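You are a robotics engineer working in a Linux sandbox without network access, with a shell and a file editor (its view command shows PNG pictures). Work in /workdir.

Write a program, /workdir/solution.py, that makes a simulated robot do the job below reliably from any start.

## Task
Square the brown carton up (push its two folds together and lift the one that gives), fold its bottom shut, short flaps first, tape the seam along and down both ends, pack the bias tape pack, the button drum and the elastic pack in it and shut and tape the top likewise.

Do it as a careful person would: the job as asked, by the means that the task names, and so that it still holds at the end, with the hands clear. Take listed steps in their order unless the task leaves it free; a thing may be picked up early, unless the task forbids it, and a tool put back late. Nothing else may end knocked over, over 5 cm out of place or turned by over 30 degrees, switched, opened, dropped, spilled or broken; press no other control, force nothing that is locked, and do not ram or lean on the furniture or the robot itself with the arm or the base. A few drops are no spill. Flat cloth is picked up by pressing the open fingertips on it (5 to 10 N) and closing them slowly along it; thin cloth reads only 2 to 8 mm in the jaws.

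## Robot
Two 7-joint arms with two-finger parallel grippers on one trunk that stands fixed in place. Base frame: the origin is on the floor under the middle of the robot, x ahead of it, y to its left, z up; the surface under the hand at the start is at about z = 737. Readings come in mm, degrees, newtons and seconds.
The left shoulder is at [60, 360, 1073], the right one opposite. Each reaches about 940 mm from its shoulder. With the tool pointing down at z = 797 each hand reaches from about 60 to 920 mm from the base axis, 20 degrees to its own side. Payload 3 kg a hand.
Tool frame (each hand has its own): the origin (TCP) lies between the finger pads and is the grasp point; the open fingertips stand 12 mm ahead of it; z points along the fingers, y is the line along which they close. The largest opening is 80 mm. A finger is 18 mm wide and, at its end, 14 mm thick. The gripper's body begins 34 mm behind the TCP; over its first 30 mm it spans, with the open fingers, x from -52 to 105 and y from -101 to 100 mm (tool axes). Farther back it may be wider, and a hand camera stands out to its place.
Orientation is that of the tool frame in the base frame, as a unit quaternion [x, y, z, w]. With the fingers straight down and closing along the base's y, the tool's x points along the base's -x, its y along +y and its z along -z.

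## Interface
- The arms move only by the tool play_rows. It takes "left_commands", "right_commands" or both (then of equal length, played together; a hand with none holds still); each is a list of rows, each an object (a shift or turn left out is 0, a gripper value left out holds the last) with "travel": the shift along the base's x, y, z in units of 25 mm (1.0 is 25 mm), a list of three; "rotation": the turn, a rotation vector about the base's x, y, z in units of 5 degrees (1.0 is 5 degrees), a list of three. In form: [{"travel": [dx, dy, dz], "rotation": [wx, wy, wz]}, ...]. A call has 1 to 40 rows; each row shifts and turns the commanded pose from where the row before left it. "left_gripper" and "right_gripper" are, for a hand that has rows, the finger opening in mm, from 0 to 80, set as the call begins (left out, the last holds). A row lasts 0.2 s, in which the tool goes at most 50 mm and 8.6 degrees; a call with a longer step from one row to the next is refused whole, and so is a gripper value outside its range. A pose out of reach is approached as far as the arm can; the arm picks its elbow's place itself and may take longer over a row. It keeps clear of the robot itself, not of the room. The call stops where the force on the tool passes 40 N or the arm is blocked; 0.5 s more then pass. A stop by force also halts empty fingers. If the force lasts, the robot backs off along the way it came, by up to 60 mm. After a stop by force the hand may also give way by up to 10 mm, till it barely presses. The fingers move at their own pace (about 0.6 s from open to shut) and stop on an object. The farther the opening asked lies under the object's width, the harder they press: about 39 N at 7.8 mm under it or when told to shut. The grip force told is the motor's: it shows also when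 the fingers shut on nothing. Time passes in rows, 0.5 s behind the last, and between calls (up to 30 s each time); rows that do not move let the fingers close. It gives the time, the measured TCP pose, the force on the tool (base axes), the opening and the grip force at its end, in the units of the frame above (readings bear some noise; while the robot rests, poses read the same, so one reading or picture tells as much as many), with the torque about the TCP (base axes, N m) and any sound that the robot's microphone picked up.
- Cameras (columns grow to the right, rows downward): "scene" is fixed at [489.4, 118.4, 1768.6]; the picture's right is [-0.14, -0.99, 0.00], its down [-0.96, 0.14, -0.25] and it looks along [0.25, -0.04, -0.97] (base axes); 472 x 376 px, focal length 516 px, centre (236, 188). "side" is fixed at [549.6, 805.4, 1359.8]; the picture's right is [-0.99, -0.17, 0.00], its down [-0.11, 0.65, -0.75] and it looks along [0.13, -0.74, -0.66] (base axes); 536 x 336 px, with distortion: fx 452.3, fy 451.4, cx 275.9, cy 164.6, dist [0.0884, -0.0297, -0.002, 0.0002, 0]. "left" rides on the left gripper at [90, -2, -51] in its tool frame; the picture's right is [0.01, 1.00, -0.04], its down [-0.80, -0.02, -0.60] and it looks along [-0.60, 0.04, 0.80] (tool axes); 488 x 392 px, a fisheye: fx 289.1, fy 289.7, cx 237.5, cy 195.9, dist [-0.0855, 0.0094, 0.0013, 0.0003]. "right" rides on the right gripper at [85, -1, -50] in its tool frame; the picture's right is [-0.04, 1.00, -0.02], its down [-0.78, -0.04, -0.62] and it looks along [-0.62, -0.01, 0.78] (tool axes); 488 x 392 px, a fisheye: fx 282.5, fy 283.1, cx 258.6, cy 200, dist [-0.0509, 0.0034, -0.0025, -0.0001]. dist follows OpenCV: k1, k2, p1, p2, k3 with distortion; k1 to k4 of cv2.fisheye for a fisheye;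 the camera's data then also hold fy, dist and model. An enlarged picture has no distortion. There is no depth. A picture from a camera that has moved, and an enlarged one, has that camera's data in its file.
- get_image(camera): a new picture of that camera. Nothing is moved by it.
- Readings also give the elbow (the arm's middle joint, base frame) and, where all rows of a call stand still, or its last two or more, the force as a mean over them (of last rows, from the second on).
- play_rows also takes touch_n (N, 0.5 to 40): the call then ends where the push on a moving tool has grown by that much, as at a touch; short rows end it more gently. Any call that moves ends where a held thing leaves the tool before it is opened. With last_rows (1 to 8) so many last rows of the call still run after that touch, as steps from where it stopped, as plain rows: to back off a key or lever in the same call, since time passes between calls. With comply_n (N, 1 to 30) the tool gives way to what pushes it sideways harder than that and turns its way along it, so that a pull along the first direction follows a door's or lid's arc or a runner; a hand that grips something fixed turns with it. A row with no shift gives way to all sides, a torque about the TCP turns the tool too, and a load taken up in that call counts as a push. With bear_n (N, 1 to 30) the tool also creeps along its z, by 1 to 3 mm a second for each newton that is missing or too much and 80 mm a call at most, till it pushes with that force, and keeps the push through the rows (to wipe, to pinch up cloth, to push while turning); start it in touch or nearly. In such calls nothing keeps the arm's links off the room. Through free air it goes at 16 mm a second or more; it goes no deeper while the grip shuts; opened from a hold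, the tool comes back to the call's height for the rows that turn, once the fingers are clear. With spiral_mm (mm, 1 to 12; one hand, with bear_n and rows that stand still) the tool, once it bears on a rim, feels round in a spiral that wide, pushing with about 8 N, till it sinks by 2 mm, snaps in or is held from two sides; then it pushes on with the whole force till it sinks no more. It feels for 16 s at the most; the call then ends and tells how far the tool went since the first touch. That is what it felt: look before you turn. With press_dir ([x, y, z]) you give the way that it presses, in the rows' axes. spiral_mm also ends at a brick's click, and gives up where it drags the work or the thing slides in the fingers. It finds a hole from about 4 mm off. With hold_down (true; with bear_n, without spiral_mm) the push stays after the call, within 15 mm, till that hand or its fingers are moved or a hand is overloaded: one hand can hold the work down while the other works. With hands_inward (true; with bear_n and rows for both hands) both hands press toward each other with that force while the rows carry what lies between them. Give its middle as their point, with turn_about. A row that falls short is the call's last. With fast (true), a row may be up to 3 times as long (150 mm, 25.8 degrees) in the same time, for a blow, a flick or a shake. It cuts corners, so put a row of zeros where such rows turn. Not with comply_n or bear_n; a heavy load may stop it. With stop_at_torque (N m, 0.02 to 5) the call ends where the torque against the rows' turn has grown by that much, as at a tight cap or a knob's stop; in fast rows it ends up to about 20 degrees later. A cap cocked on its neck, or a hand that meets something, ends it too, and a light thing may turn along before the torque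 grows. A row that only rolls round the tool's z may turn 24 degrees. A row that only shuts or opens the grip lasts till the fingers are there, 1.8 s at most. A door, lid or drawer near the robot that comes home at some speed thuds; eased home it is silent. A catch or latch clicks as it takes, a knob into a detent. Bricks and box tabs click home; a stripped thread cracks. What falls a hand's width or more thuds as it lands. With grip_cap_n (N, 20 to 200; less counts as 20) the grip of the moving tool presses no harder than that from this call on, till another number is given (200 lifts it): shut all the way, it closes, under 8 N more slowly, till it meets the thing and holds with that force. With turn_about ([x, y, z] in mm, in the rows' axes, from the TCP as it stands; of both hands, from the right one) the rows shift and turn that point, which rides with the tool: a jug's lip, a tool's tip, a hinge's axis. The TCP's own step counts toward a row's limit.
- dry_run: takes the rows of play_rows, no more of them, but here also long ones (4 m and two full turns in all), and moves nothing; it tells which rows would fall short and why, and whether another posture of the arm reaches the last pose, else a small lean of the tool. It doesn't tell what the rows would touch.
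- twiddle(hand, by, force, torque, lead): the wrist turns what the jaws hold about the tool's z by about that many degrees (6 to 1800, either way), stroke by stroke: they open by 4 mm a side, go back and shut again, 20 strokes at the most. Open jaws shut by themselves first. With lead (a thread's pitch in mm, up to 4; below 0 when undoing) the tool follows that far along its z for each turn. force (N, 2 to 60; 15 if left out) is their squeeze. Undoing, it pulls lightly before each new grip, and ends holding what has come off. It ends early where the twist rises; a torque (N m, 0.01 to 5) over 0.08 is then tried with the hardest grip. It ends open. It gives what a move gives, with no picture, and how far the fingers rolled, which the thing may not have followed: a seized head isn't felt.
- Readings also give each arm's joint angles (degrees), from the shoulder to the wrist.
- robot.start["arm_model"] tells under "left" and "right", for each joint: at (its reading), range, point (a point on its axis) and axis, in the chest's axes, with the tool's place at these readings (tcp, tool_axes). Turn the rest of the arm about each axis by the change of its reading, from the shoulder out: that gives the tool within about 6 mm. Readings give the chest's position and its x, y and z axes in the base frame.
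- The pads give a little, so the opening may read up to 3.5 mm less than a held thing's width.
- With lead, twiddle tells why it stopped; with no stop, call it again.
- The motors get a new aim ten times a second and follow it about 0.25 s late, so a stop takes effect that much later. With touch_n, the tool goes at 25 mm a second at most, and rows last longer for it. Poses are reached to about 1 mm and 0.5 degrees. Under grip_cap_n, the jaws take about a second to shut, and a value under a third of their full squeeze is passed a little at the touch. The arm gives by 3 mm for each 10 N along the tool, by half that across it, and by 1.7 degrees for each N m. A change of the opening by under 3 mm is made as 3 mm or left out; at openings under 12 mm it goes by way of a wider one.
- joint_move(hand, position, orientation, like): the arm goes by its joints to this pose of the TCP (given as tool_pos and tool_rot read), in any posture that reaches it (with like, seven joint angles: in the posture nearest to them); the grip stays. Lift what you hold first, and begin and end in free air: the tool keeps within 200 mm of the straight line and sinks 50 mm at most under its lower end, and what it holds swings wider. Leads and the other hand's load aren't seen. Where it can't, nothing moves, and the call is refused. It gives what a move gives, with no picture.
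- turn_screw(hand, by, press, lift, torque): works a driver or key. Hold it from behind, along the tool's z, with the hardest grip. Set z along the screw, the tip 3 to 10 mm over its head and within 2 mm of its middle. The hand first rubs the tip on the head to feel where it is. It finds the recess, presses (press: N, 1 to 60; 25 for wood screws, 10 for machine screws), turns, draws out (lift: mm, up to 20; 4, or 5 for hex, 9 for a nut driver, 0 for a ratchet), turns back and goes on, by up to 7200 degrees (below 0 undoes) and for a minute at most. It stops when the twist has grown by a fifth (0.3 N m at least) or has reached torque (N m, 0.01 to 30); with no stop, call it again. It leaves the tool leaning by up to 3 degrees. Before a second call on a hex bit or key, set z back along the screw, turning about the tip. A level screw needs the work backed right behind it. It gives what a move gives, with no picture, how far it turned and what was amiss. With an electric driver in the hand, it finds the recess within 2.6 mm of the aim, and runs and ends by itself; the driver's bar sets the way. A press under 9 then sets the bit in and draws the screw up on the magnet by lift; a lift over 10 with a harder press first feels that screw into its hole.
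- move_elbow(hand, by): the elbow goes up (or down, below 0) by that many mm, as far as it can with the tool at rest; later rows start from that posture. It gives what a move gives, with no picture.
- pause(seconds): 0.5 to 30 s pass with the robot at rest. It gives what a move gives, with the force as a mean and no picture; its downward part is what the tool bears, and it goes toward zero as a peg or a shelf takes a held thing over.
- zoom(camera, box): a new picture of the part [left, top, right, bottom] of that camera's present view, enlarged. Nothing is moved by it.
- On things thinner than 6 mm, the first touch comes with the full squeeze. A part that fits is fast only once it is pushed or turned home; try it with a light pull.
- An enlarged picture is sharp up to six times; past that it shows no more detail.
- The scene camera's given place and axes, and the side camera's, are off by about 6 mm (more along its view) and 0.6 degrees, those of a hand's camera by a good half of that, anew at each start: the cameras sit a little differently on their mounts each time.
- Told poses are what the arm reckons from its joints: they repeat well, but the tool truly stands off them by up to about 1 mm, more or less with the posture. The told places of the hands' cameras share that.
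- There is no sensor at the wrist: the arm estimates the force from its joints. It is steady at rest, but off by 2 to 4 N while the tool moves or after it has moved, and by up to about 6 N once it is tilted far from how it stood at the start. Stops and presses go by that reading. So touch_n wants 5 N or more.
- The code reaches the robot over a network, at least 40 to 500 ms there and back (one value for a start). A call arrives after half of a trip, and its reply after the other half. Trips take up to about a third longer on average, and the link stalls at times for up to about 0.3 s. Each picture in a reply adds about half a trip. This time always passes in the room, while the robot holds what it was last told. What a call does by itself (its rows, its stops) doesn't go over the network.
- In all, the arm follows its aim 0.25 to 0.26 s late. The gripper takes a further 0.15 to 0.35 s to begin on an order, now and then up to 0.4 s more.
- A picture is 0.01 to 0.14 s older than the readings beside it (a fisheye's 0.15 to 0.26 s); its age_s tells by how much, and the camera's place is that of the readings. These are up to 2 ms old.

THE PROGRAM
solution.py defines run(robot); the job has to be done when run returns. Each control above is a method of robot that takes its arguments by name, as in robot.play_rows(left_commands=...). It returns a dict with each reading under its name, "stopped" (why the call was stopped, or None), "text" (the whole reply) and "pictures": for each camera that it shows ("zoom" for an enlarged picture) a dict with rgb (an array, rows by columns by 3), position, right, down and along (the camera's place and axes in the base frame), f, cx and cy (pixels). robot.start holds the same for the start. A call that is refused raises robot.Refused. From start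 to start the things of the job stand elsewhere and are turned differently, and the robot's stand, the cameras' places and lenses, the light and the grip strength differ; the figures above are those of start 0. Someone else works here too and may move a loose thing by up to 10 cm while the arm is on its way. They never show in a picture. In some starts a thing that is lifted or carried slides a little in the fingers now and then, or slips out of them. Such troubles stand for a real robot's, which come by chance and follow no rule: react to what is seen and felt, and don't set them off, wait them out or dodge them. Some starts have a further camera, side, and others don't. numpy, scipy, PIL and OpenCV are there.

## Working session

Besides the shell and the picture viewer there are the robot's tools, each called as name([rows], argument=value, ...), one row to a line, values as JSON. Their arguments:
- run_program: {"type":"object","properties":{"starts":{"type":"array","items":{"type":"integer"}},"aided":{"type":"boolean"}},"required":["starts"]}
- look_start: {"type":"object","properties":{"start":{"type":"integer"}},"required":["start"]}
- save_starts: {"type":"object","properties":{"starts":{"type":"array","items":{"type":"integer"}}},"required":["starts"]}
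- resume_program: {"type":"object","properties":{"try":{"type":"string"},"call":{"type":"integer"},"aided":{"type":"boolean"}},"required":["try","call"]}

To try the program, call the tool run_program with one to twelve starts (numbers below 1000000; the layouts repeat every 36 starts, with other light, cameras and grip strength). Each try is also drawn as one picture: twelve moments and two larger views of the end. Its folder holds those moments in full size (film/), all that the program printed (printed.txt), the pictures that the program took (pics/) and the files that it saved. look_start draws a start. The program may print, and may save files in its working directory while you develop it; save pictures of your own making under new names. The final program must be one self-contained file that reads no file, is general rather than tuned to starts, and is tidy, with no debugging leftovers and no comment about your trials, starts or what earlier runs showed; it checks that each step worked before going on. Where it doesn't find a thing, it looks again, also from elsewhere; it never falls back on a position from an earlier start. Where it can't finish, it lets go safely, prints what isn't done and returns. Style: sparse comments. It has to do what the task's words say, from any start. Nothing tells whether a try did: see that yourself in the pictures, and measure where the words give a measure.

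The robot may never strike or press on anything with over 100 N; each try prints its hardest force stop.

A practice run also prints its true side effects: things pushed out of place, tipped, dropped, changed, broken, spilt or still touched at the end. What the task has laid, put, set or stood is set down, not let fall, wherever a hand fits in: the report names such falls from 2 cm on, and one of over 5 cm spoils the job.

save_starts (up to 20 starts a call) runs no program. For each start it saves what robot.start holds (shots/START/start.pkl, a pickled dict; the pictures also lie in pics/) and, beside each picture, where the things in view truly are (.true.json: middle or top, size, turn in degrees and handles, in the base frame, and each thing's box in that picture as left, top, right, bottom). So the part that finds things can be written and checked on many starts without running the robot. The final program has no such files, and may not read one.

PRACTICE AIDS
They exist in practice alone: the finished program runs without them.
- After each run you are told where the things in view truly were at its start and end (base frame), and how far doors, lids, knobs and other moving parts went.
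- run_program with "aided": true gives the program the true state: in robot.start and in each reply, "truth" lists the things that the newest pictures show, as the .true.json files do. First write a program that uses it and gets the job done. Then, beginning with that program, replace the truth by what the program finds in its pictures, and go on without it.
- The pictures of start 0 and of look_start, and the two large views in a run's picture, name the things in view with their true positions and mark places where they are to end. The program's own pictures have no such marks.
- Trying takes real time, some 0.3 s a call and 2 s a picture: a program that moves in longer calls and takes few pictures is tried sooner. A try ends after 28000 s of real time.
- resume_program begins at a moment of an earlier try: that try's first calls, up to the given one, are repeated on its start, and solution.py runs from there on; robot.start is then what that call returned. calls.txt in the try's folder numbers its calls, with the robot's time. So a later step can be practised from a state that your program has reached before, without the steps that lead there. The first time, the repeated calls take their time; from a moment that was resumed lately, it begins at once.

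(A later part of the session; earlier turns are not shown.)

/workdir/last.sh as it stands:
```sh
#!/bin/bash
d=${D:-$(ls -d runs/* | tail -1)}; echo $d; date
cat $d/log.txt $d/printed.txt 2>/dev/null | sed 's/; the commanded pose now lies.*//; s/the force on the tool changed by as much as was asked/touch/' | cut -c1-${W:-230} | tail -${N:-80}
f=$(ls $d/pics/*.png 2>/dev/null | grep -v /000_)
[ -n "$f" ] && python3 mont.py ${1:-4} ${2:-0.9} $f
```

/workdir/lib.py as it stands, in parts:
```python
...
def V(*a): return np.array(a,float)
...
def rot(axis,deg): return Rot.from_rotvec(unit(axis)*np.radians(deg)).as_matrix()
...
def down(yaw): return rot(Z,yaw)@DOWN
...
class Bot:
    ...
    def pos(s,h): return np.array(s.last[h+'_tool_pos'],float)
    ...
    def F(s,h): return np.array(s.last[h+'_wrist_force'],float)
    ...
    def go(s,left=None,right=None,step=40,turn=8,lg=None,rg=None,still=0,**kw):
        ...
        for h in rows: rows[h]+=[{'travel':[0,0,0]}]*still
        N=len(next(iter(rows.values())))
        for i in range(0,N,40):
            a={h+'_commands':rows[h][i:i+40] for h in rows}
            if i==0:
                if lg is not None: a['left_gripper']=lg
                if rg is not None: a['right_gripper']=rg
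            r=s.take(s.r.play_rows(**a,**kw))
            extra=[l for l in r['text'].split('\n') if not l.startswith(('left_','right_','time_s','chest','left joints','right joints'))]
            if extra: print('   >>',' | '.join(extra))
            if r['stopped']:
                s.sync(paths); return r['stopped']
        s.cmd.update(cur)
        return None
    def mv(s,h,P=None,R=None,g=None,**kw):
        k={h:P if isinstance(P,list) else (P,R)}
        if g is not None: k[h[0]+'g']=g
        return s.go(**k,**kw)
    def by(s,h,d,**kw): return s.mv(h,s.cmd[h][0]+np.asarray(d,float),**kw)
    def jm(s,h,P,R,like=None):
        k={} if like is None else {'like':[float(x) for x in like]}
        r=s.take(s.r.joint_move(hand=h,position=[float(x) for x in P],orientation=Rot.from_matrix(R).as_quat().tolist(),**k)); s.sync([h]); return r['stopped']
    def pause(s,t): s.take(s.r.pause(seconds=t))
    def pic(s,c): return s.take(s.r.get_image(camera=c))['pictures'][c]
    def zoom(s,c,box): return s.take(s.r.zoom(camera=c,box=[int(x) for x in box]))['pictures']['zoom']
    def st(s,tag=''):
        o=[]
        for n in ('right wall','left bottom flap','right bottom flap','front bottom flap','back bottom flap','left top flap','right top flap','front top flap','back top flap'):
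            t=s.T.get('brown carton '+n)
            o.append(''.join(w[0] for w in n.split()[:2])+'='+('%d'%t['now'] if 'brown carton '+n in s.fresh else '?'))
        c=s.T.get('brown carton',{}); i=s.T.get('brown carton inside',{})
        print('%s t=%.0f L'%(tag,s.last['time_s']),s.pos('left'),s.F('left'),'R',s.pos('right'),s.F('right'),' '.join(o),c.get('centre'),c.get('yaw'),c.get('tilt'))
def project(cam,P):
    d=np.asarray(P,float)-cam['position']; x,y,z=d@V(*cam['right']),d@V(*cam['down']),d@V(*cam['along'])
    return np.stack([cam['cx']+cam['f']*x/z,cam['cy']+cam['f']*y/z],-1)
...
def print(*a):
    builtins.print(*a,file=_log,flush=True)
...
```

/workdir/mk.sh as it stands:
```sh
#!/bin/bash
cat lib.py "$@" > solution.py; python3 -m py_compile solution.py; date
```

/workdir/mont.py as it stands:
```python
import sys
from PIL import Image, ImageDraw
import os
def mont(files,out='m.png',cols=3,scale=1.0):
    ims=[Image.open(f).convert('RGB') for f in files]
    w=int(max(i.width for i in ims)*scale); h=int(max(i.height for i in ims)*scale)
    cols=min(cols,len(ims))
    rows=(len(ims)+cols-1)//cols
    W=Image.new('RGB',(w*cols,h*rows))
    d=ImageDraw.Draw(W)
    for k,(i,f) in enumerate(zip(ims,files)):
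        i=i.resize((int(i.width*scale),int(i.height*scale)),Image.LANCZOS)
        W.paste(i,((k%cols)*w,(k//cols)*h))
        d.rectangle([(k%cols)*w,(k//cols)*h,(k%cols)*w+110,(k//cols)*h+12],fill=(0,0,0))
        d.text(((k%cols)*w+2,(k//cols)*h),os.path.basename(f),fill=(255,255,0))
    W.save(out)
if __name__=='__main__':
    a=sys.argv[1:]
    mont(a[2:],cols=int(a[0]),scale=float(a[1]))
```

```bash
cd /workdir; ./last.sh 3 1.1
```

```text
runs/005_start0
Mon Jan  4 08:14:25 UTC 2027
above t=20 L [681.2 393.8 797.3] [0.9 0.9 2. ] R [663.6 -14.5 795.9] [ 1.6 -0.2 -1.6] rw=2 lb=0 rb=0 fb=0 bb=0 lt=0 rt=? ft=0 bt=0 [676.0, 270.0, 739.0] -92.0 0
real 21.372490406036377
press t=24 L [675.6 270.7 761. ] [-2.2  1.9  9.6] R [663.5 -14.9 796.7] [ 1.  -0.3  0. ] rw=2 lb=0 rb=0 fb=0 bb=0 lt=0 rt=? ft=0 bt=0 [676.0, 270.0, 739.0] -93.0 0
dragged t=28 L [546.2 274.6 817. ] [0.6 2.  2.9] R [663.8 -14.6 796.4] [ 1.  -0.6 -0.8] rw=2 lb=0 rb=0 fb=0 bb=0 lt=0 rt=? ft=0 bt=0 [549.0, 277.0, 739.0] -77.0 0
   >> stops so far: 1, the hardest at 40 N | stopped in row 2 (right hand): the force on the tool passed its limit at 40 N (the readings are from after the stop); the commanded pose is now the measured one
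low t=32 L [554.  400.1 754.4] [1.2 1.3 5. ] R [538.   -2.7 749.3] [-2.9 -3.3 10.5] rw=2 lb=0 rb=0 fb=0 bb=0 lt=0 rt=? ft=0 bt=0 [549.0, 277.0, 739.0] -78.0 0
   >> stops so far: 1, the hardest at 40 N
push270 t=33 L [554.5 401.8 755.6] [1.7 2.9 3.3] R [537.5   5.1 750.1] [ 1.2 -7.3 -1.7] rw=2 lb=0 rb=0 fb=0 bb=0 lt=0 rt=? ft=0 bt=0 [550.0, 282.0, 739.0] -78.0 0
   >> stops so far: 1, the hardest at 40 N
push262 t=34 L [555.4 403.9 756.7] [1.7 5.8 5.3] R [538.7  11.2 750.4] [ -0.8 -10.4  -0.9] rw=2 lb=0 rb=0 fb=0 bb=0 lt=0 rt=? ft=0 bt=0 [551.0, 288.0, 739.0] -78.0 0
   >> stops so far: 1, the hardest at 40 N
push254 t=35 L [555.7 405.4 757.5] [2.3 9.6 8.3] R [539.2  16.9 750.4] [ -2.7 -15.2  -0.8] rw=2 lb=0 rb=0 fb=0 bb=0 lt=0 rt=? ft=0 bt=0 [552.0, 294.0, 739.0] -78.0 0
   >> stops so far: 1, the hardest at 40 N
push246 t=36 L [555.5 404.3 759.2] [ 1.6  9.1 11.1] R [539.1  26.  751.8] [  0.3 -13.8  -0.8] rw=2 lb=0 rb=0 fb=0 bb=0 lt=0 rt=? ft=0 bt=0 [553.0, 302.0, 739.0] -78.0 0
   >> stops so far: 1, the hardest at 40 N
push238 t=38 L [555.7 404.6 759.5] [ 1.9  8.4 10. ] R [539.3  34.2 752.7] [  0.7 -13.6  -2.2] rw=2 lb=0 rb=0 fb=0 bb=0 lt=0 rt=? ft=0 bt=0 [554.0, 310.0, 740.0] -79.0 0
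   >> stops so far: 1, the hardest at 40 N
push230 t=39 L [556.1 405.  759.8] [ 0.6  8.1 11.3] R [540.1  41.4 752.9] [  0.9 -15.7  -1.2] rw=2 lb=0 rb=0 fb=0 bb=0 lt=0 rt=? ft=0 bt=0 [554.0, 318.0, 740.0] -79.0 0
   >> stops so far: 1, the hardest at 40 N
th20 t=42 L [555.5 402.2 759.5] [ 0.1  4.4 14.2] R [537.8  19.  797.6] [ 1.2 -0.2 -1.3] rw=2 lb=0 rb=0 fb=0 bb=0 lt=0 rt=? ft=0 bt=0 [553.0, 315.0, 739.0] -79.0 0
   >> stops so far: 1, the hardest at 40 N
th30 t=43 L [555.5 402.1 759.5] [ 0.5  4.1 13.3] R [538.3  30.3 821.1] [ 1.9 -0.7 -1.8] rw=2 lb=0 rb=0 fb=0 bb=0 lt=0 rt=? ft=0 bt=0 [553.0, 315.0, 739.0] -79.0 0
   >> stops so far: 1, the hardest at 40 N
th45 t=44 L [555.5 402.  759.5] [ 1.1  3.9 12.7] R [539.5  54.9 852.5] [ 0.9 -1.1 -1.6] rw=2 lb=0 rb=0 fb=0 bb=0 lt=0 rt=? ft=0 bt=0 [553.0, 315.0, 739.0] -79.0 0
   >> stops so far: 1, the hardest at 40 N
th60 t=46 L [555.5 401.9 759.5] [ 0.8  3.8 13.3] R [540.4  85.1 875.2] [ 1.  -1.1 -1.2] rw=2 lb=0 rb=0 fb=0 bb=0 lt=0 rt=? ft=0 bt=0 [553.0, 315.0, 739.0] -79.0 0
   >> stops so far: 1, the hardest at 40 N
th75 t=48 L [555.5 401.8 759.5] [ 1.   2.9 13.6] R [541.1 121.3 890.4] [ 1.3 -1.2 -1.4] rw=2 lb=0 rb=0 fb=0 bb=0 lt=0 rt=? ft=0 bt=0 [553.0, 315.0, 739.0] -79.0 0
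   >> stops so far: 1, the hardest at 40 N
th65 t=49 L [555.5 401.7 759.5] [ 0.6  3.7 13.4] R [540.6  96.9 882.1] [ 1.1 -1.5 -1.3] rw=2 lb=0 rb=0 fb=0 bb=0 lt=0 rt=? ft=0 bt=0 [553.0, 315.0, 739.0] -79.0 0
   >> stops so far: 1, the hardest at 40 N
th55 t=50 L [555.6 401.8 759.5] [ 0.4  3.3 14.3] R [540.2  73.6 869.1] [ 0.3 -0.8  0. ] rw=2 lb=0 rb=0 fb=0 bb=0 lt=0 rt=? ft=0 bt=0 [553.0, 315.0, 739.0] -79.0 0
   >> stops so far: 1, the hardest at 40 N
th45 t=52 L [555.6 401.8 759.5] [ 0.6  3.2 13.4] R [539.2  53.5 851.4] [ 2.  -1.  -0.2] rw=2 lb=0 rb=0 fb=0 bb=0 lt=0 rt=? ft=0 bt=0 [553.0, 315.0, 739.0] -79.0 0
   >> stops so far: 1, the hardest at 40 N
th35 t=53 L [555.6 401.7 759.5] [ 0.8  3.1 13.2] R [538.1  37.2 831.7] [ 1.7  0.4 -0.8] rw=2 lb=0 rb=0 fb=0 bb=0 lt=0 rt=? ft=0 bt=0 [553.0, 315.0, 739.0] -79.0 0
   >> stops so far: 1, the hardest at 40 N
th25 t=55 L [555.6 401.6 759.5] [ 0.7  3.  13.5] R [538.   23.8 809.1] [ 1.9  0.8 -0.5] rw=2 lb=0 rb=0 fb=0 bb=0 lt=0 rt=? ft=0 bt=0 [553.0, 315.0, 739.0] -79.0 0
   >> stops so far: 1, the hardest at 40 N
rel t=56 L [555.6 401.6 759.5] [-0.5  3.4 13.9] R [536.1 -16.4 808.8] [ 1.6  0.4 -2.3] rw=2 lb=0 rb=0 fb=0 bb=0 lt=0 rt=? ft=0 bt=0 [553.0, 315.0, 739.0] -79.0 0
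real 71.99854898452759
20s t=76 L [556.  401.  759.4] [ 0.5  1.7 13.4] R [536.  -16.  808.7] [ 1.7  0.5 -2.4] rw=2 lb=0 rb=0 fb=0 bb=0 lt=0 rt=? ft=0 bt=0 [554.0, 314.0, 739.0] -79.0 0
real 97.11534094810486
```

View /workdir/m.png

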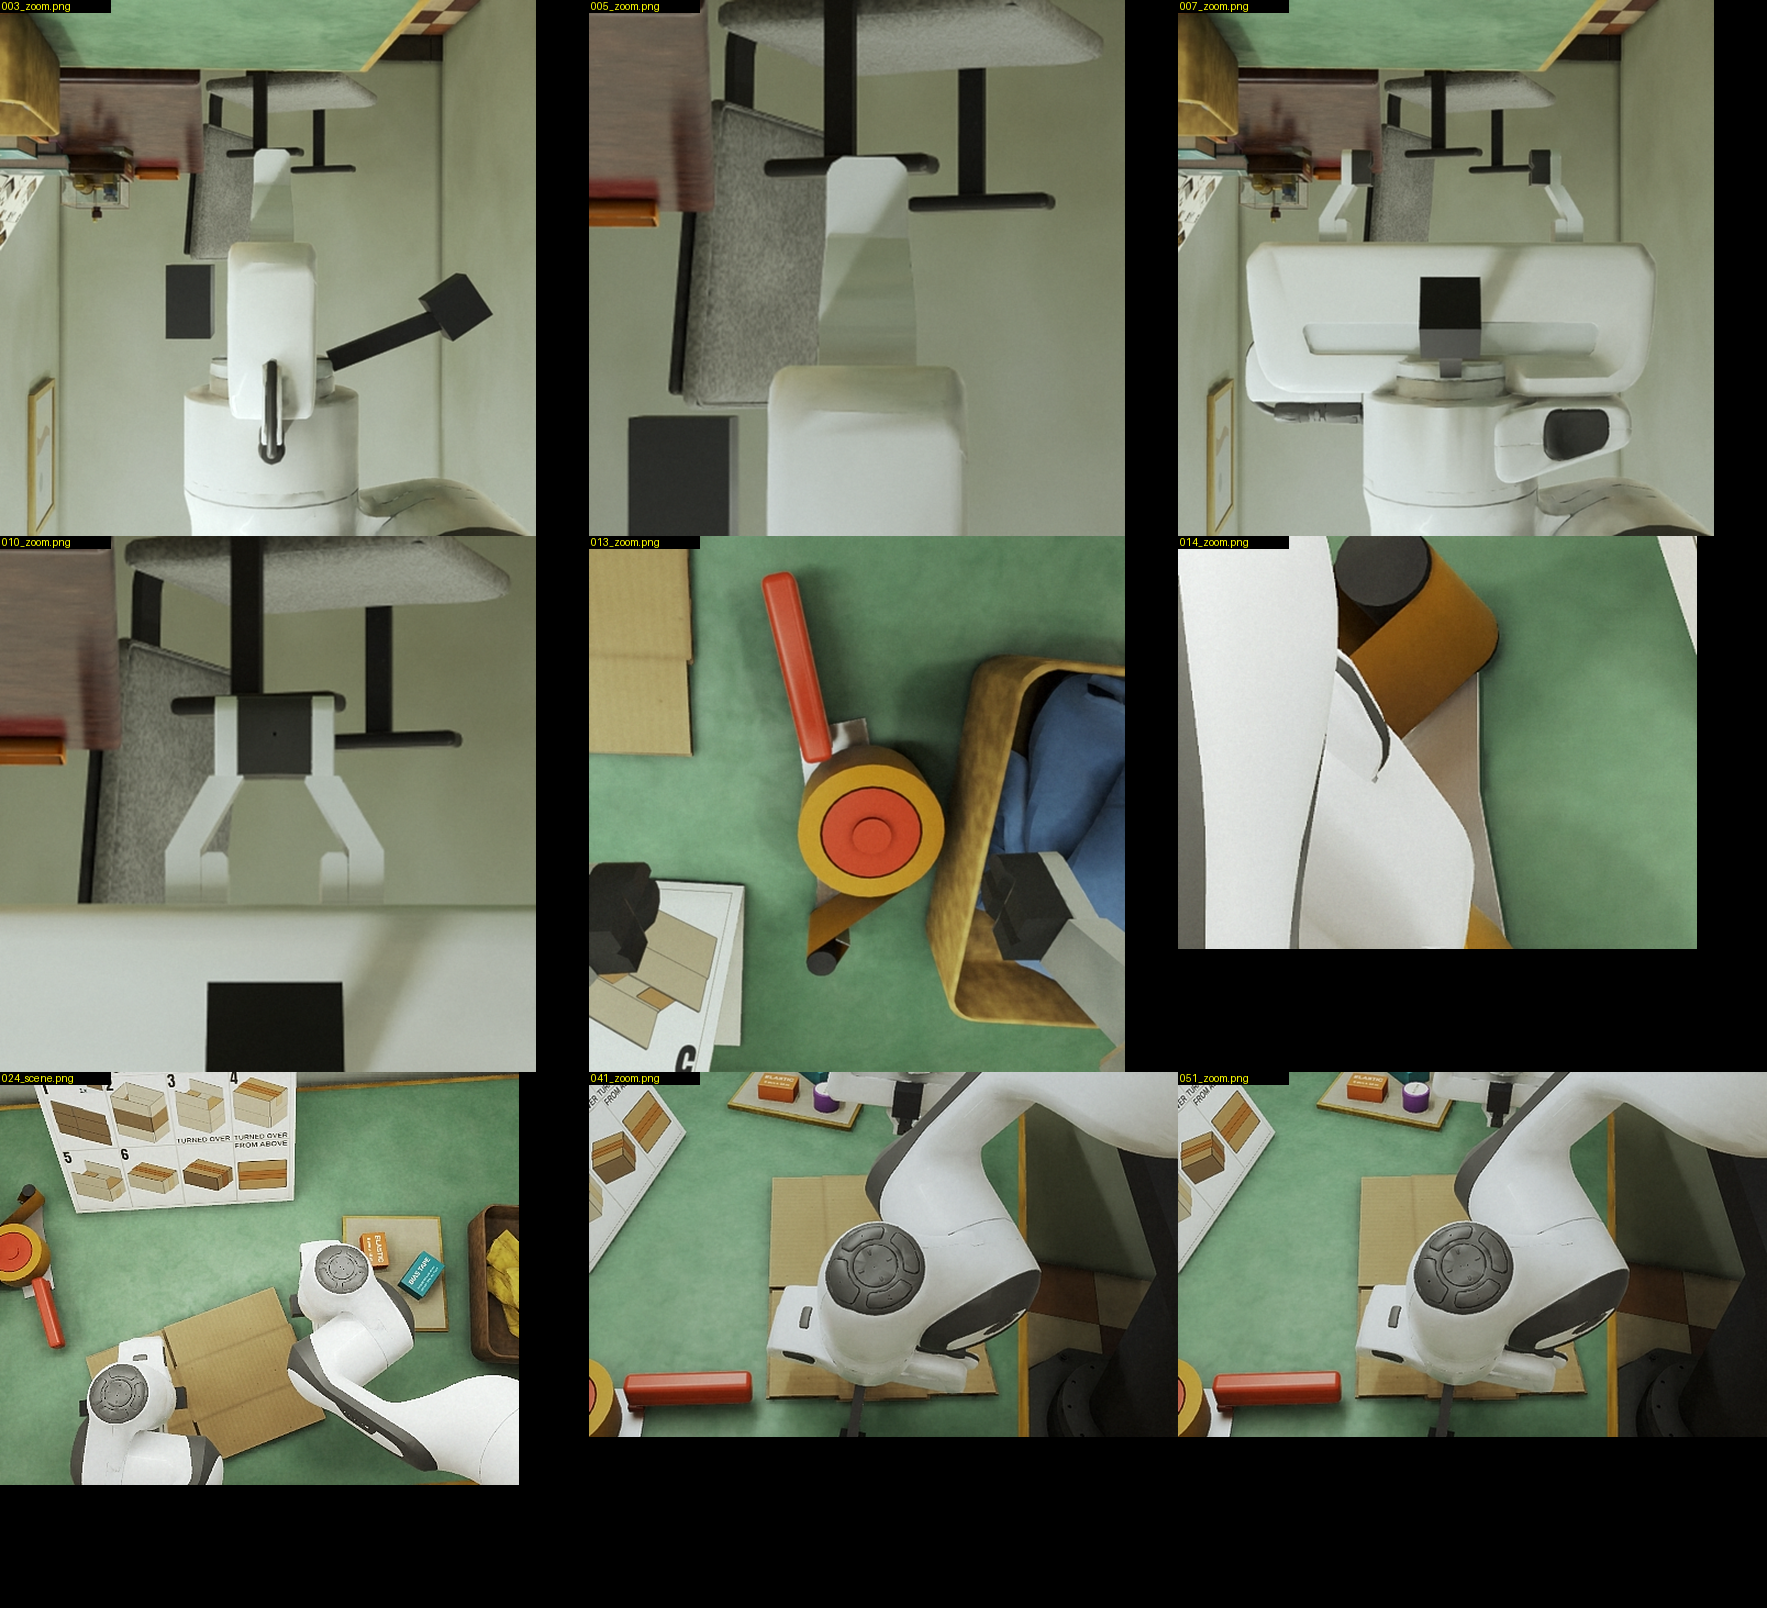

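```bash
cd /workdir; cat > rect.py <<'E'
import json,numpy as np,cv2
def load(p):
    c=json.load(open(p.replace('.png','.json'))); c={k:(np.array(v) if isinstance(v,list) else v) for k,v in c.items()}
    c['rgb']=cv2.imread(p)[:,:,::-1].copy(); return c
def proj(c,P):
    d=P-c['position']; x,y,z=d@c['right'],d@c['down'],d@c['along']
    if c.get('model')=='fisheye':
        r=np.hypot(x,y)+1e-9; t=np.arctan2(r,z); k=c['dist']; td=t*(1+k[0]*t**2+k[1]*t**4+k[2]*t**6+k[3]*t**8)
        return np.stack([c['cx']+c['f']*td*x/r,c['cy']+c['fy']*td*y/r],-1)
    return np.stack([c['cx']+c['f']*x/z,c['cy']+c['f']*y/z],-1)
def rect(c,O,U,Vv,ur,vr,s=3,g=10,lab=20):
    u=np.arange(ur[0],ur[1],1/s); v=np.arange(vr[1],vr[0],-1/s)
    uu,vv=np.meshgrid(u,v); P=np.array(O)+uu[...,None]*np.array(U)+vv[...,None]*np.array(Vv)
    m=proj(c,P).astype(np.float32); im=cv2.remap(c['rgb'],m[...,0],m[...,1],cv2.INTER_CUBIC)[:,:,::-1].copy()
    ov=im.copy()
    if g:
      for a in range(int(np.ceil(ur[0]/g))*g,int(ur[1]),g):
        x=int((a-ur[0])*s); cv2.line(ov,(x,0),(x,im.shape[0]),(255,255,0),1)
      for a in range(int(np.ceil(vr[0]/g))*g,int(vr[1]),g):
        y=int((vr[1]-a)*s); cv2.line(ov,(0,y),(im.shape[1],y),(255,255,0),1)
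      im=cv2.addWeighted(im,.7,ov,.3,0)
    for a in range(int(np.ceil(ur[0]/lab))*lab,int(ur[1]),lab): cv2.putText(im,str(a),(int((a-ur[0])*s)-8,12),0,.4,(0,0,255),1)
    for a in range(int(np.ceil(vr[0]/lab))*lab,int(vr[1]),lab): cv2.putText(im,str(a),(0,int((vr[1]-a)*s)+4),0,.4,(0,0,255),1)
    return im
def hcat(ims):
    h=max(i.shape[0] for i in ims); return np.hstack([np.pad(i,((0,h-i.shape[0]),(0,4),(0,0))) for i in ims])
def vcat(ims):
    h=max(i.shape[1] for i in ims); return np.vstack([np.pad(i,((0,4),(0,h-i.shape[1]),(0,0))) for i in ims])
E
python3 -c "
from rect import *
d='runs/005_start0/pics/'
P=[520,330,900]
a=rect(load(d+'003_zoom.png'),P,[-1,0,0],[0,0,1],(-70,120),(-20,170))
b=rect(load(d+'007_zoom.png'),P,[-1,0,0],[0,0,1],(-120,120),(-20,170))
c=rect(load(d+'005_zoom.png'),P,[-1,0,0],[0,0,1],(-35,35),(-20,50),7,5,10)
e=rect(load(d+'010_zoom.png'),P,[-1,0,0],[0,0,1],(-35,35),(-20,50),7,5,10)
cv2.imwrite('m.png',vcat([hcat([a,b]),hcat([c,e])]))
"; cat runs/005_start0/pics/013_zoom.json; ls runs/005_start0/pics/ | head -20
```

```text
{"position": [698.2, 478.7, 1058.6], "right": [-0.0017, 0.9995, 0.0305], "down": [0.964, -0.0065, 0.266], "along": [0.266, 0.0298, -0.9635], "f": 360.0, "cx": 225.7, "cy": 179.6, "age_s": 0.159}000_left.json
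000_left.png
000_right.json
000_right.png
000_scene.json
000_scene.png
000_side.json
000_side.png
003_zoom.json
003_zoom.png
005_zoom.json
005_zoom.png
007_zoom.json
007_zoom.png
010_zoom.json
010_zoom.png
013_zoom.json
013_zoom.png
014_zoom.json
014_zoom.png
```

View /workdir/m.png

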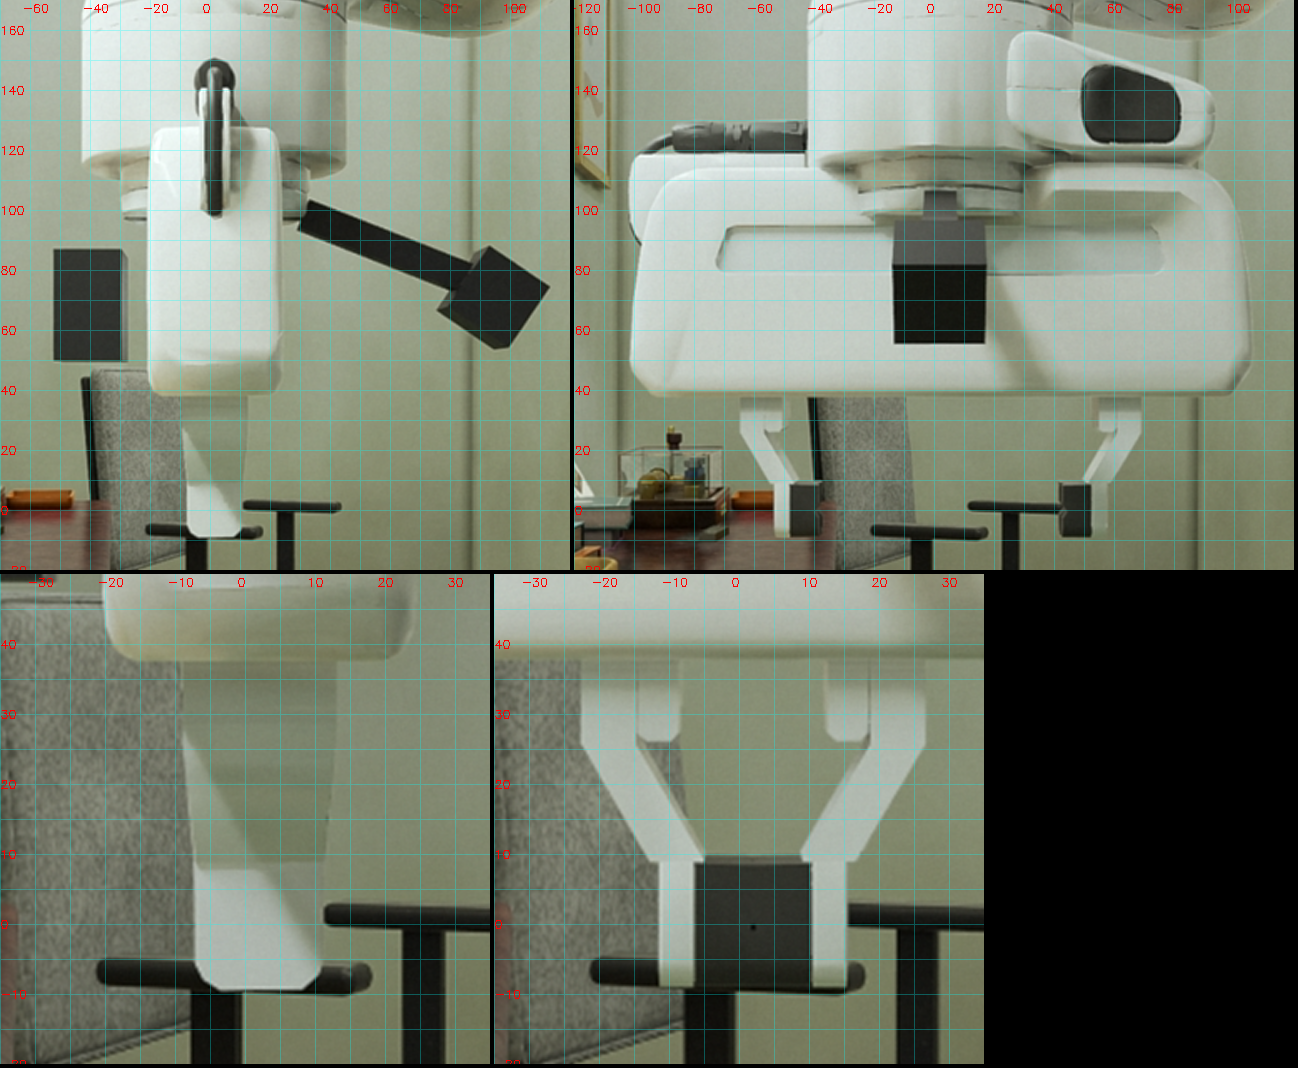

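```bash
cd /workdir; python3 -c "
from rect import *
a=np.radians(12); U=[np.cos(a),np.sin(a),0]; W=[-np.sin(a),np.cos(a),0]
c=load('runs/005_start0/pics/013_zoom.png')
c2=load('runs/002_start0/pics/006_zoom.png')
cv2.imwrite('m.png',vcat([hcat([rect(cc,[816,498,z],U,W,(-170,170),(-80,80),2.6) for cc in (c,c2)]) for z in (793,781,739)]))
"
sed -i "s/'left joints','right joints'))/'left joints','right joints','stops so far'))/" lib.py
cat > exp/e3.py <<'E'
def run(robot):
    b=Bot(robot); t0=time.time()
    a=np.radians(-92.3); ux=V(np.cos(a),np.sin(a),0); uy=np.cross(Z,ux)
    c=V(676,270,737)
    RL=down(-92.3); RR=down(87.7)
    b.go(left=(c-ux*70+Z*100,RL),right=(c+ux*220+Z*100,RR),lg=0,rg=0)
    b.go(left=(c-ux*70+Z*30,RL),right=(c+ux*220+Z*30,RR))
    b.go(left=(c-ux*70+Z*18,RL),right=(c+ux*220+Z*21,RR),step=5); b.st('press')
    ux=-Y; uy=X; c=V(520,170,737); RL=down(-90); RR=down(90)
    b.go(left=(c-ux*70+Z*18,RL),right=(c+ux*220+Z*21,RR),step=20); b.st('drag')
    b.go(left=(c-ux*70+Z*50,RL),right=(c+ux*220+Z*50,RR))
    b.pic('side')
    b.go(left=(c-ux*128+Z*50,RL),right=(c+ux*280+Z*50,RR),lg=40,rg=40)
    b.go(left=(c-ux*128+Z*13,RL),right=(c+ux*280+Z*14,RR),step=10); b.st('low')
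    for d in (0,4,8,12,16,20,24):
        b.go(left=(c-ux*(122-d)+Z*13,RL),right=(c+ux*(272-d)+Z*(14+d*.3),RR),step=3); b.st('push%d'%d)
        if b.T['brown carton left wall']['now']>6: break
    b.mv('left',c-ux*122+Z*13)
    for th in (10,20,30,45):
        t=np.radians(th)
        b.mv('right',c+ux*(119+150*np.cos(t))+Z*(8+150*np.sin(t)),step=8); b.st('th%d'%th)
    b.mv('left',c-ux*128+Z*16,rot(X,-25)@RL)
    for th in (60,75):
        t=np.radians(th)
        b.mv('right',c+ux*(119+150*np.cos(t))+Z*(8+150*np.sin(t)),step=8); b.st('th%d'%th)
    b.pic('side'); b.st('75')
    for th in (65,55,45,35,25):
        t=np.radians(th)
        b.mv('right',c+ux*(119+150*np.cos(t))+Z*(8+150*np.sin(t)),step=8); b.st('th%d'%th)
    b.by('right',ux*40); b.st('rel'); b.pause(10); b.st('10s'); print('real',time.time()-t0)
E
sed -i "s/('right wall','left bottom/('right wall','left wall','left bottom/" lib.py
./mk.sh exp/e3.py
```

```text
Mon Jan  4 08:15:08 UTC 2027
```

View /workdir/m.png

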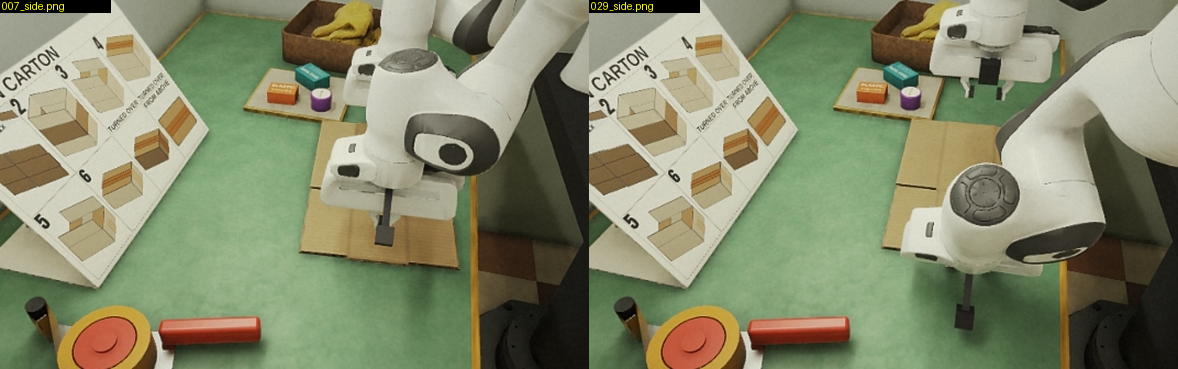

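run_program(starts=[0], aided=true)

```text
start 0: the program ran to its end; ended at 48 s after 31 calls; force stops 1, the hardest at 44 N; side effects: none; picture: runs/006_start0/film.png
truly, at the start (base frame, mm): brown carton middle [676.0, 270.0, 739.0], turned -92.0 degrees; bias tape pack middle [707.0, -217.0, 765.0], turned -46.0 degrees; brown carton inside top [631.0, 272.0, 816.0], turned -92.0 degrees; button drum middle [677.0, -121.0, 766.0], turned -99.0 degrees; elastic pack middle [766.0, -140.0, 764.0], turned 176.0 degrees; brown carton left bottom flap middle [592.0, 309.0, 745.0], turned to 0.0 degrees (shut 90.0, open 0.0); brown carton front bottom flap middle [587.0, 274.0, 739.0], turned to 0.0 degrees (shut 90.0, open 0.0); brown carton left wall middle [677.0, 305.0, 745.0], turned to 2.0 degrees (shut 90.0, open 0.0); brown carton back bottom flap middle [581.0, 124.0, 748.0], turned to 0.0 degrees (shut 90.0, open 0.0); brown carton right bottom flap middle [583.0, 89.0, 741.0], turned to -0.0 degrees (shut 90.0, open 0.0); brown carton back wall middle [669.0, 120.0, 748.0], turned to 178.0 degrees (shut 90.0, open 0.0); brown carton left top flap middle [762.0, 301.0, 745.0], turned to 0.0 degrees (shut 90.0, open 0.0); brown carton front top flap middle [765.0, 266.0, 739.0], turned to 0.0 degrees (shut 90.0, open 0.0); order board middle [725.0, -175.0, 743.0], turned -99.0 degrees; brown carton right wall middle [668.0, 85.0, 741.0], turned to 2.0 degrees (shut 90.0, open 0.0); small yellow t-shirt middle [645.0, -415.0, 790.0], its own corners (two of the hem, then the upper outer ends) [[634.0, -493.0, 760.0], [640.0, -421.0, 760.0], [752.0, -387.0, 760.0], [559.0, -453.0, 760.0]], the middle of its top edge [685.0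, -337.0, 764.0], 20% lying open
truly, at the end (base frame, mm): bias tape pack middle [712.0, -231.0, 765.0], turned -41.0 degrees; brown carton inside top [490.0, 171.0, 816.0], turned -90.0 degrees; button drum middle [674.0, -138.0, 766.0], turned -94.0 degrees; elastic pack middle [764.0, -150.0, 764.0], turned -179.0 degrees; brown carton left wall middle [534.0, 206.0, 745.0], turned to 2.0 degrees (shut 90.0, open 0.0); brown carton left bottom flap middle [449.0, 206.0, 745.0], turned to 0.0 degrees (shut 90.0, open 0.0); brown carton right wall middle [536.0, -14.0, 741.0], turned to 2.0 degrees (shut 90.0, open 0.0); brown carton left top flap middle [619.0, 207.0, 745.0], turned to 0.0 degrees (shut 90.0, open 0.0); brown carton right bottom flap middle [451.0, -15.0, 741.0], turned to -0.0 degrees (shut 90.0, open 0.0); brown carton front bottom flap middle [446.0, 170.0, 739.0], turned to 0.1 degrees (shut 90.0, open 0.0); brown carton back wall middle [536.0, 21.0, 748.0], turned to 178.0 degrees (shut 90.0, open 0.0); brown carton front top flap middle [623.0, 172.0, 739.0], turned to 0.0 degrees (shut 90.0, open 0.0); brown carton right top flap middle [621.0, -13.0, 741.0], turned to 0.0 degrees (shut 90.0, open 0.0); brown carton back bottom flap middle [447.0, 21.0, 748.0], turned to 0.0 degrees (shut 90.0, open 0.0); brown carton back top flap middle [625.0, 22.0, 748.0], turned to 0.0 degrees (shut 90.0, open 0.0); order board middle [726.0, -188.0, 743.0], turned -94.0 degrees
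truly, parts that move: brown carton left bottom flap turns from 90 (shut) to 0 (open) degrees: 0 at the start, 0 to 0 on the way, 0 at the end; brown carton front bottom flap turns from 90 (shut) to 0 (open) degrees: 0 at the start, 0 to 0.1 on the way, 0.1 at the end; brown carton left wall turns from 90 (shut) to 0 (open) degrees: 2 at the start, 2 to 2.7 on the way, 2 at the end; brown carton back bottom flap turns from 90 (shut) to 0 (open) degrees: 0 at the start, 0 to 0 on the way, 0 at the end; brown carton right bottom flap turns from 90 (shut) to 0 (open) degrees: -0 at the start, -0 to -0 on the way, -0 at the end; brown carton back wall turns from 90 (shut) to 0 (open) degrees: 178 at the start, 177.3 to 178 on the way, 178 at the end; brown carton left top flap turns from 90 (shut) to 0 (open) degrees: 0 at the start, 0 to 0 on the way, 0 at the end; brown carton front top flap turns from 90 (shut) to 0 (open) degrees: 0 at the start, 0 to 0 on the way, 0 at the end
```

```bash
cd /workdir; ./last.sh 3 1.1
```

```text
runs/006_start0
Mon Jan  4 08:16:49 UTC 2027
press t=5 L [679.8 340.9 758.5] [-2.6  3.1  9.8] R [666.9  49.5 761.9] [-3.1 -4.2  5.8] rw=2 lw=2 lb=0 rb=0 fb=0 bb=0 lt=0 rt=? ft=0 bt=0 [676.0, 270.0, 739.0] -92.0 0
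drag t=8 L [522.6 241.7 758.4] [5.7 7.6 8.8] R [521.9 -49.6 762. ] [ 4.3 -0.1  7. ] rw=2 lw=2 lb=0 rb=0 fb=0 bb=0 lt=0 rt=? ft=0 bt=0 [527.0, 175.0, 739.0] -88.0 0
low t=12 L [519.6 298.1 749.8] [ 1.9 -0.4  2. ] R [ 519.4 -110.1  752. ] [1.8 0.4 0.4] rw=2 lw=2 lb=0 rb=0 fb=0 bb=0 lt=0 rt=? ft=0 bt=0 [526.0, 174.0, 739.0] -88.0 0
push0 t=13 L [520.1 292.8 749.6] [ 1.8  4.4 -0.1] R [ 519.3 -102.2  750.9] [ 1.4 -0.6 -0.8] rw=2 lw=2 lb=0 rb=0 fb=0 bb=0 lt=0 rt=? ft=0 bt=0 [526.0, 173.0, 739.0] -88.0 0
push4 t=14 L [520.7 289.5 749.9] [2.2 7.7 1.2] R [519.5 -99.8 752.1] [ 0.6 -4.1 -0.7] rw=2 lw=2 lb=0 rb=0 fb=0 bb=0 lt=0 rt=? ft=0 bt=0 [526.0, 170.0, 739.0] -88.0 0
push8 t=15 L [521.  288.7 749.9] [ 1.5 14.2  2.2] R [519.2 -98.7 752.2] [ -0.1 -11.4  -2. ] rw=2 lw=2 lb=0 rb=0 fb=0 bb=0 lt=0 rt=? ft=0 bt=0 [532.0, 170.0, 739.0] -89.0 0
push12 t=16 L [520.2 288.3 749.8] [ 1.4 22.4  1.9] R [519.8 -98.9 752.9] [ -0.5 -19.3  -1.9] rw=2 lw=2 lb=0 rb=0 fb=0 bb=0 lt=0 rt=? ft=0 bt=0 [533.0, 170.0, 739.0] -89.0 0
push16 t=17 L [520.1 288.2 749.7] [ 1.1 29.5  2.8] R [520.1 -98.8 753.5] [  0.  -28.5  -1.7] rw=2 lw=2 lb=0 rb=0 fb=0 bb=0 lt=0 rt=? ft=0 bt=0 [534.0, 170.0, 739.0] -90.0 0
push20 t=18 L [520.4 288.  749.8] [ 1.5 36.7  3.3] R [521.  -98.8 754.1] [ -0.3 -37.3  -0.7] rw=2 lw=2 lb=0 rb=0 fb=0 bb=0 lt=0 rt=? ft=0 bt=0 [534.0, 170.0, 739.0] -89.0 0
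   >> stopped in row 2 (right hand): the force on the tool passed its limit at 44 N (the readings are from after the stop); the commanded pose is now the measured one
push24 t=18 L [520.2 287.9 750. ] [0.5 3.3 2.1] R [520.8 -99.3 754.6] [ 1.2 -3.4 -0.5] rw=2 lw=2 lb=0 rb=0 fb=0 bb=0 lt=0 rt=? ft=0 bt=0 [534.0, 169.0, 739.0] -89.0 0
th10 t=20 L [520.1 292.4 750. ] [0.  0.1 1.7] R [519.8 -96.5 770.8] [ 1.9 -0.2 -1.9] rw=2 lw=2 lb=0 rb=0 fb=0 bb=0 lt=0 rt=? ft=0 bt=0 [535.0, 171.0, 739.0] -90.0 0
th20 t=22 L [520.1 292.4 750.1] [-0.1  0.   1.6] R [520.2 -89.9 796.3] [ 0.9 -1.1 -1.7] rw=2 lw=2 lb=0 rb=0 fb=0 bb=0 lt=0 rt=? ft=0 bt=0 [535.0, 171.0, 739.0] -90.0 0
th30 t=23 L [520.2 292.4 750. ] [ 0.3 -0.1  1.7] R [520.1 -78.4 819.1] [ 1.5 -0.2 -0.8] rw=2 lw=2 lb=0 rb=0 fb=0 bb=0 lt=0 rt=? ft=0 bt=0 [535.0, 171.0, 739.0] -90.0 0
th45 t=25 L [520.1 292.4 750.1] [ 0.3 -0.3  1.6] R [519.1 -54.2 850.9] [ 1.7 -1.4 -1.4] rw=2 lw=2 lb=0 rb=0 fb=0 bb=0 lt=0 rt=? ft=0 bt=0 [535.0, 171.0, 739.0] -90.0 0
th60 t=28 L [520.1 297.1 753.3] [0.9 0.4 0.9] R [519.4 -23.3 874.4] [ 0.7 -1.8 -2. ] rw=2 lw=2 lb=0 rb=0 fb=0 bb=0 lt=0 rt=? ft=0 bt=0 [535.0, 171.0, 739.0] -90.0 0
th75 t=30 L [520.1 297.1 753.3] [0.9 0.4 0.9] R [520.2  13.1 889.4] [ 2.2 -1.4 -0.5] rw=2 lw=2 lb=0 rb=0 fb=0 bb=0 lt=0 rt=? ft=0 bt=0 [535.0, 171.0, 739.0] -90.0 0
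75 t=30 L [520.1 297.1 753.3] [0.9 0.4 0.9] R [520.2  13.1 889.4] [ 2.2 -1.4 -0.5] rw=2 lw=2 lb=0 rb=0 fb=0 bb=0 lt=0 rt=? ft=0 bt=0 [535.0, 171.0, 739.0] -90.0 0
th65 t=32 L [520.1 297.1 753.2] [1.  0.5 0.8] R [520.1 -11.  881.1] [ 0.9  0.7 -1.4] rw=2 lw=2 lb=0 rb=0 fb=0 bb=0 lt=0 rt=? ft=0 bt=0 [535.0, 171.0, 739.0] -90.0 0
th55 t=33 L [520.1 297.2 753.2] [0.8 0.5 0.8] R [519.9 -34.  867.6] [ 1.5 -0.6 -0.7] rw=2 lw=2 lb=0 rb=0 fb=0 bb=0 lt=0 rt=? ft=0 bt=0 [535.0, 171.0, 739.0] -90.0 0
th45 t=34 L [520.1 297.1 753.2] [0.9 0.6 0.9] R [519.7 -54.6 851.3] [ 0.6  0.8 -1. ] rw=2 lw=2 lb=0 rb=0 fb=0 bb=0 lt=0 rt=? ft=0 bt=0 [535.0, 171.0, 739.0] -90.0 0
th35 t=36 L [520.1 297.1 753.2] [0.7 0.6 0.9] R [519.9 -70.9 831. ] [ 1.5 -0.4  0.4] rw=2 lw=2 lb=0 rb=0 fb=0 bb=0 lt=0 rt=? ft=0 bt=0 [535.0, 171.0, 739.0] -90.0 0
th25 t=37 L [520.1 297.1 753.2] [0.9 0.9 0.8] R [520.1 -84.1 807.3] [ 1.1 -0.9 -1.2] rw=2 lw=2 lb=0 rb=0 fb=0 bb=0 lt=0 rt=? ft=0 bt=0 [535.0, 171.0, 739.0] -90.0 0
rel t=38 L [519.9 297.4 753.3] [ 2.1 -0.4  1.2] R [ 519.2 -123.8  807.6] [ 1.6 -0.9  0. ] rw=2 lw=2 lb=0 rb=0 fb=0 bb=0 lt=0 rt=? ft=0 bt=0 [535.0, 171.0, 739.0] -90.0 0
10s t=48 L [520.  296.9 753.4] [1.9 0.1 1.8] R [ 519.6 -123.9  807.7] [ 0.7 -1.   0.4] rw=2 lw=2 lb=0 rb=0 fb=0 bb=0 lt=0 rt=? ft=0 bt=0 [535.0, 171.0, 739.0] -90.0 0
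real 57.83148741722107
```

```bash
cd /workdir; sed -n 5,12p runs/006_start0/calls.txt
python3 - <<'E'
s=open('lib.py').read()
a=s.index("    def st(s"); b=s.index("def project")
s=s[:a]+'''    def ang(s,n):
        n='brown carton '+n
        return s.T[n]['now'] if n in s.fresh else None
    def wall(s):
        for n in ('left wall','right wall'):
            if s.ang(n) is not None: return s.ang(n)
        if s.ang('back wall') is not None: return 180-s.ang('back wall')
    def st(s,tag=''):
        f=lambda a:'?' if a is None else '%.0f'%a
        g=lambda v,p='%.0f':','.join(p%x for x in v)
        o='W%s B[%s] T[%s]'%(f(s.wall()),*[' '.join(f(s.ang('%s %s flap'%(a,e))) for a in ('left','right','front','back')) for e in ('bottom','top')])
        c=s.T.get('brown carton') if 'brown carton' in s.fresh else None; i=s.T.get('brown carton inside')
        print('%s t%.0f L %s F %s R %s F %s'%(tag,s.last['time_s'],g(s.pos('left')),g(s.F('left'),'%.1f'),g(s.pos('right')),g(s.F('right'),'%.1f')),o,('c %s y%d t%d'%(g(c['centre']),c['yaw'],c['tilt'])) if c else ('in %s y%d'%(g(i['top']),i['yaw']) if i else ''))
'''+s[b:]
open('lib.py','w').write(s)
E
cat > exp/e4.py <<'E'
def run(robot):
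    b=Bot(robot); t0=time.time()
    ux=-Y; uy=X; c=V(520,170,737); RL=down(-90); RR=down(90)
    b.cmd={'left':(c-ux*110+Z*13,RL),'right':(c+ux*260+Z*17.6,RR)}
    b.st('0')
    for z in (4,8,12,20,30,40):
        b.mv('right',c+ux*(258-z*z/300)+Z*(17.6+z),step=3); b.st('z%d'%z)
    b.mv('left',c-ux*118+Z*13)
    arc=lambda th:c+ux*(119+150*np.cos(np.radians(th)))+Z*(10+150*np.sin(np.radians(th)))
    for th in (20,30,45):
        b.mv('right',arc(th),step=8); b.st('th%d'%th)
    b.mv('left',c-ux*125+Z*15,rot(X,-25)@RL)
    for th in (60,75):
        b.mv('right',arc(th),step=8); b.st('th%d'%th)
    b.pic('side'); b.st('75')
    for th in (65,55,45,35,25):
        b.mv('right',arc(th),step=8); b.st('th%d'%th)
    b.by('right',ux*40); b.st('rel'); b.pause(10); b.st('10s'); print('real',time.time()-t0); b.pic('side')
E
./mk.sh exp/e4.py
```

```text
5 8.6 s play_rows
6 8.7 s get_image
7 10.2 s play_rows
8 11.6 s play_rows
9 12.7 s play_rows
10 13.7 s play_rows
11 14.7 s play_rows
12 15.7 s play_rows
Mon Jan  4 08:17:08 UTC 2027
```

resume_program(try="006_start0", call=12, aided=true)

```text
start 0: the program ran to its end; ended at 50 s after 22 calls; force stops 0; side effects: none; picture: runs/007_start0/film.png
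truly, at the start (base frame, mm): brown carton middle [676.0, 270.0, 739.0], turned -92.0 degrees; bias tape pack middle [707.0, -217.0, 765.0], turned -46.0 degrees; brown carton inside top [631.0, 272.0, 816.0], turned -92.0 degrees; button drum middle [677.0, -121.0, 766.0], turned -99.0 degrees; elastic pack middle [766.0, -140.0, 764.0], turned 176.0 degrees; brown carton left bottom flap middle [592.0, 309.0, 745.0], turned to 0.0 degrees (shut 90.0, open 0.0); brown carton front bottom flap middle [587.0, 274.0, 739.0], turned to 0.0 degrees (shut 90.0, open 0.0); brown carton left wall middle [677.0, 305.0, 745.0], turned to 2.0 degrees (shut 90.0, open 0.0); brown carton back bottom flap middle [581.0, 124.0, 748.0], turned to 0.0 degrees (shut 90.0, open 0.0); brown carton right bottom flap middle [583.0, 89.0, 741.0], turned to -0.0 degrees (shut 90.0, open 0.0); brown carton back wall middle [669.0, 120.0, 748.0], turned to 178.0 degrees (shut 90.0, open 0.0); brown carton left top flap middle [762.0, 301.0, 745.0], turned to 0.0 degrees (shut 90.0, open 0.0); brown carton front top flap middle [765.0, 266.0, 739.0], turned to 0.0 degrees (shut 90.0, open 0.0); order board middle [725.0, -175.0, 743.0], turned -99.0 degrees; brown carton right wall middle [668.0, 85.0, 741.0], turned to 2.0 degrees (shut 90.0, open 0.0); small yellow t-shirt middle [645.0, -415.0, 790.0], its own corners (two of the hem, then the upper outer ends) [[634.0, -493.0, 760.0], [640.0, -421.0, 760.0], [752.0, -387.0, 760.0], [559.0, -453.0, 760.0]], the middle of its top edge [685.0, -337.0, 764.0], 20% lying open
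truly, at the end (base frame, mm): brown carton middle [536.0, 172.0, 739.0], turned -90.0 degrees; bias tape pack middle [712.0, -230.0, 765.0], turned -41.0 degrees; brown carton inside top [491.0, 172.0, 816.0], turned -90.0 degrees; button drum middle [674.0, -138.0, 766.0], turned -94.0 degrees; elastic pack middle [764.0, -150.0, 764.0], turned -179.0 degrees; brown carton left wall middle [536.0, 215.0, 774.0], turned to 25.0 degrees (shut 90.0, open 0.0); brown carton left bottom flap middle [451.0, 215.0, 774.0], turned to 0.0 degrees (shut 90.0, open 0.0); brown carton right wall middle [535.0, -7.0, 771.0], turned to 25.0 degrees (shut 90.0, open 0.0); brown carton left top flap middle [621.0, 215.0, 774.0], turned to 0.0 degrees (shut 90.0, open 0.0); brown carton right bottom flap middle [450.0, -7.0, 771.0], turned to -0.0 degrees (shut 90.0, open 0.0); brown carton front bottom flap middle [447.0, 172.0, 739.0], turned to 0.0 degrees (shut 90.0, open 0.0); brown carton right top flap middle [620.0, -7.0, 771.0], turned to 0.0 degrees (shut 90.0, open 0.0); brown carton back wall middle [535.0, 36.0, 806.0], turned to 155.0 degrees (shut 90.0, open 0.0); brown carton front top flap middle [624.0, 172.0, 739.0], turned to 0.0 degrees (shut 90.0, open 0.0); brown carton back bottom flap middle [446.0, 36.0, 806.0], turned to 0.0 degrees (shut 90.0, open 0.0); brown carton back top flap middle [624.0, 36.0, 806.0], turned to 0.0 degrees (shut 90.0, open 0.0)
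truly, parts that move: brown carton left bottom flap turns from 90 (shut) to 0 (open) degrees: 0 at the start, 0 to 0 on the way, 0 at the end; brown carton front bottom flap turns from 90 (shut) to 0 (open) degrees: 0 at the start, 0 to 0 on the way, 0 at the end; brown carton left wall turns from 90 (shut) to 0 (open) degrees: 2 at the start, 2 to 76.8 on the way, 25 at the end; brown carton back bottom flap turns from 90 (shut) to 0 (open) degrees: 0 at the start, 0 to 0 on the way, 0 at the end; brown carton right bottom flap turns from 90 (shut) to 0 (open) degrees: -0 at the start, -0 to -0 on the way, -0 at the end; brown carton back wall turns from 90 (shut) to 0 (open) degrees: 178 at the start, 103.2 to 178 on the way, 155 at the end; brown carton left top flap turns from 90 (shut) to 0 (open) degrees: 0 at the start, 0 to 0 on the way, 0 at the end; brown carton front top flap turns from 90 (shut) to 0 (open) degrees: 0 at the start, 0 to 0 on the way, 0 at the end
```

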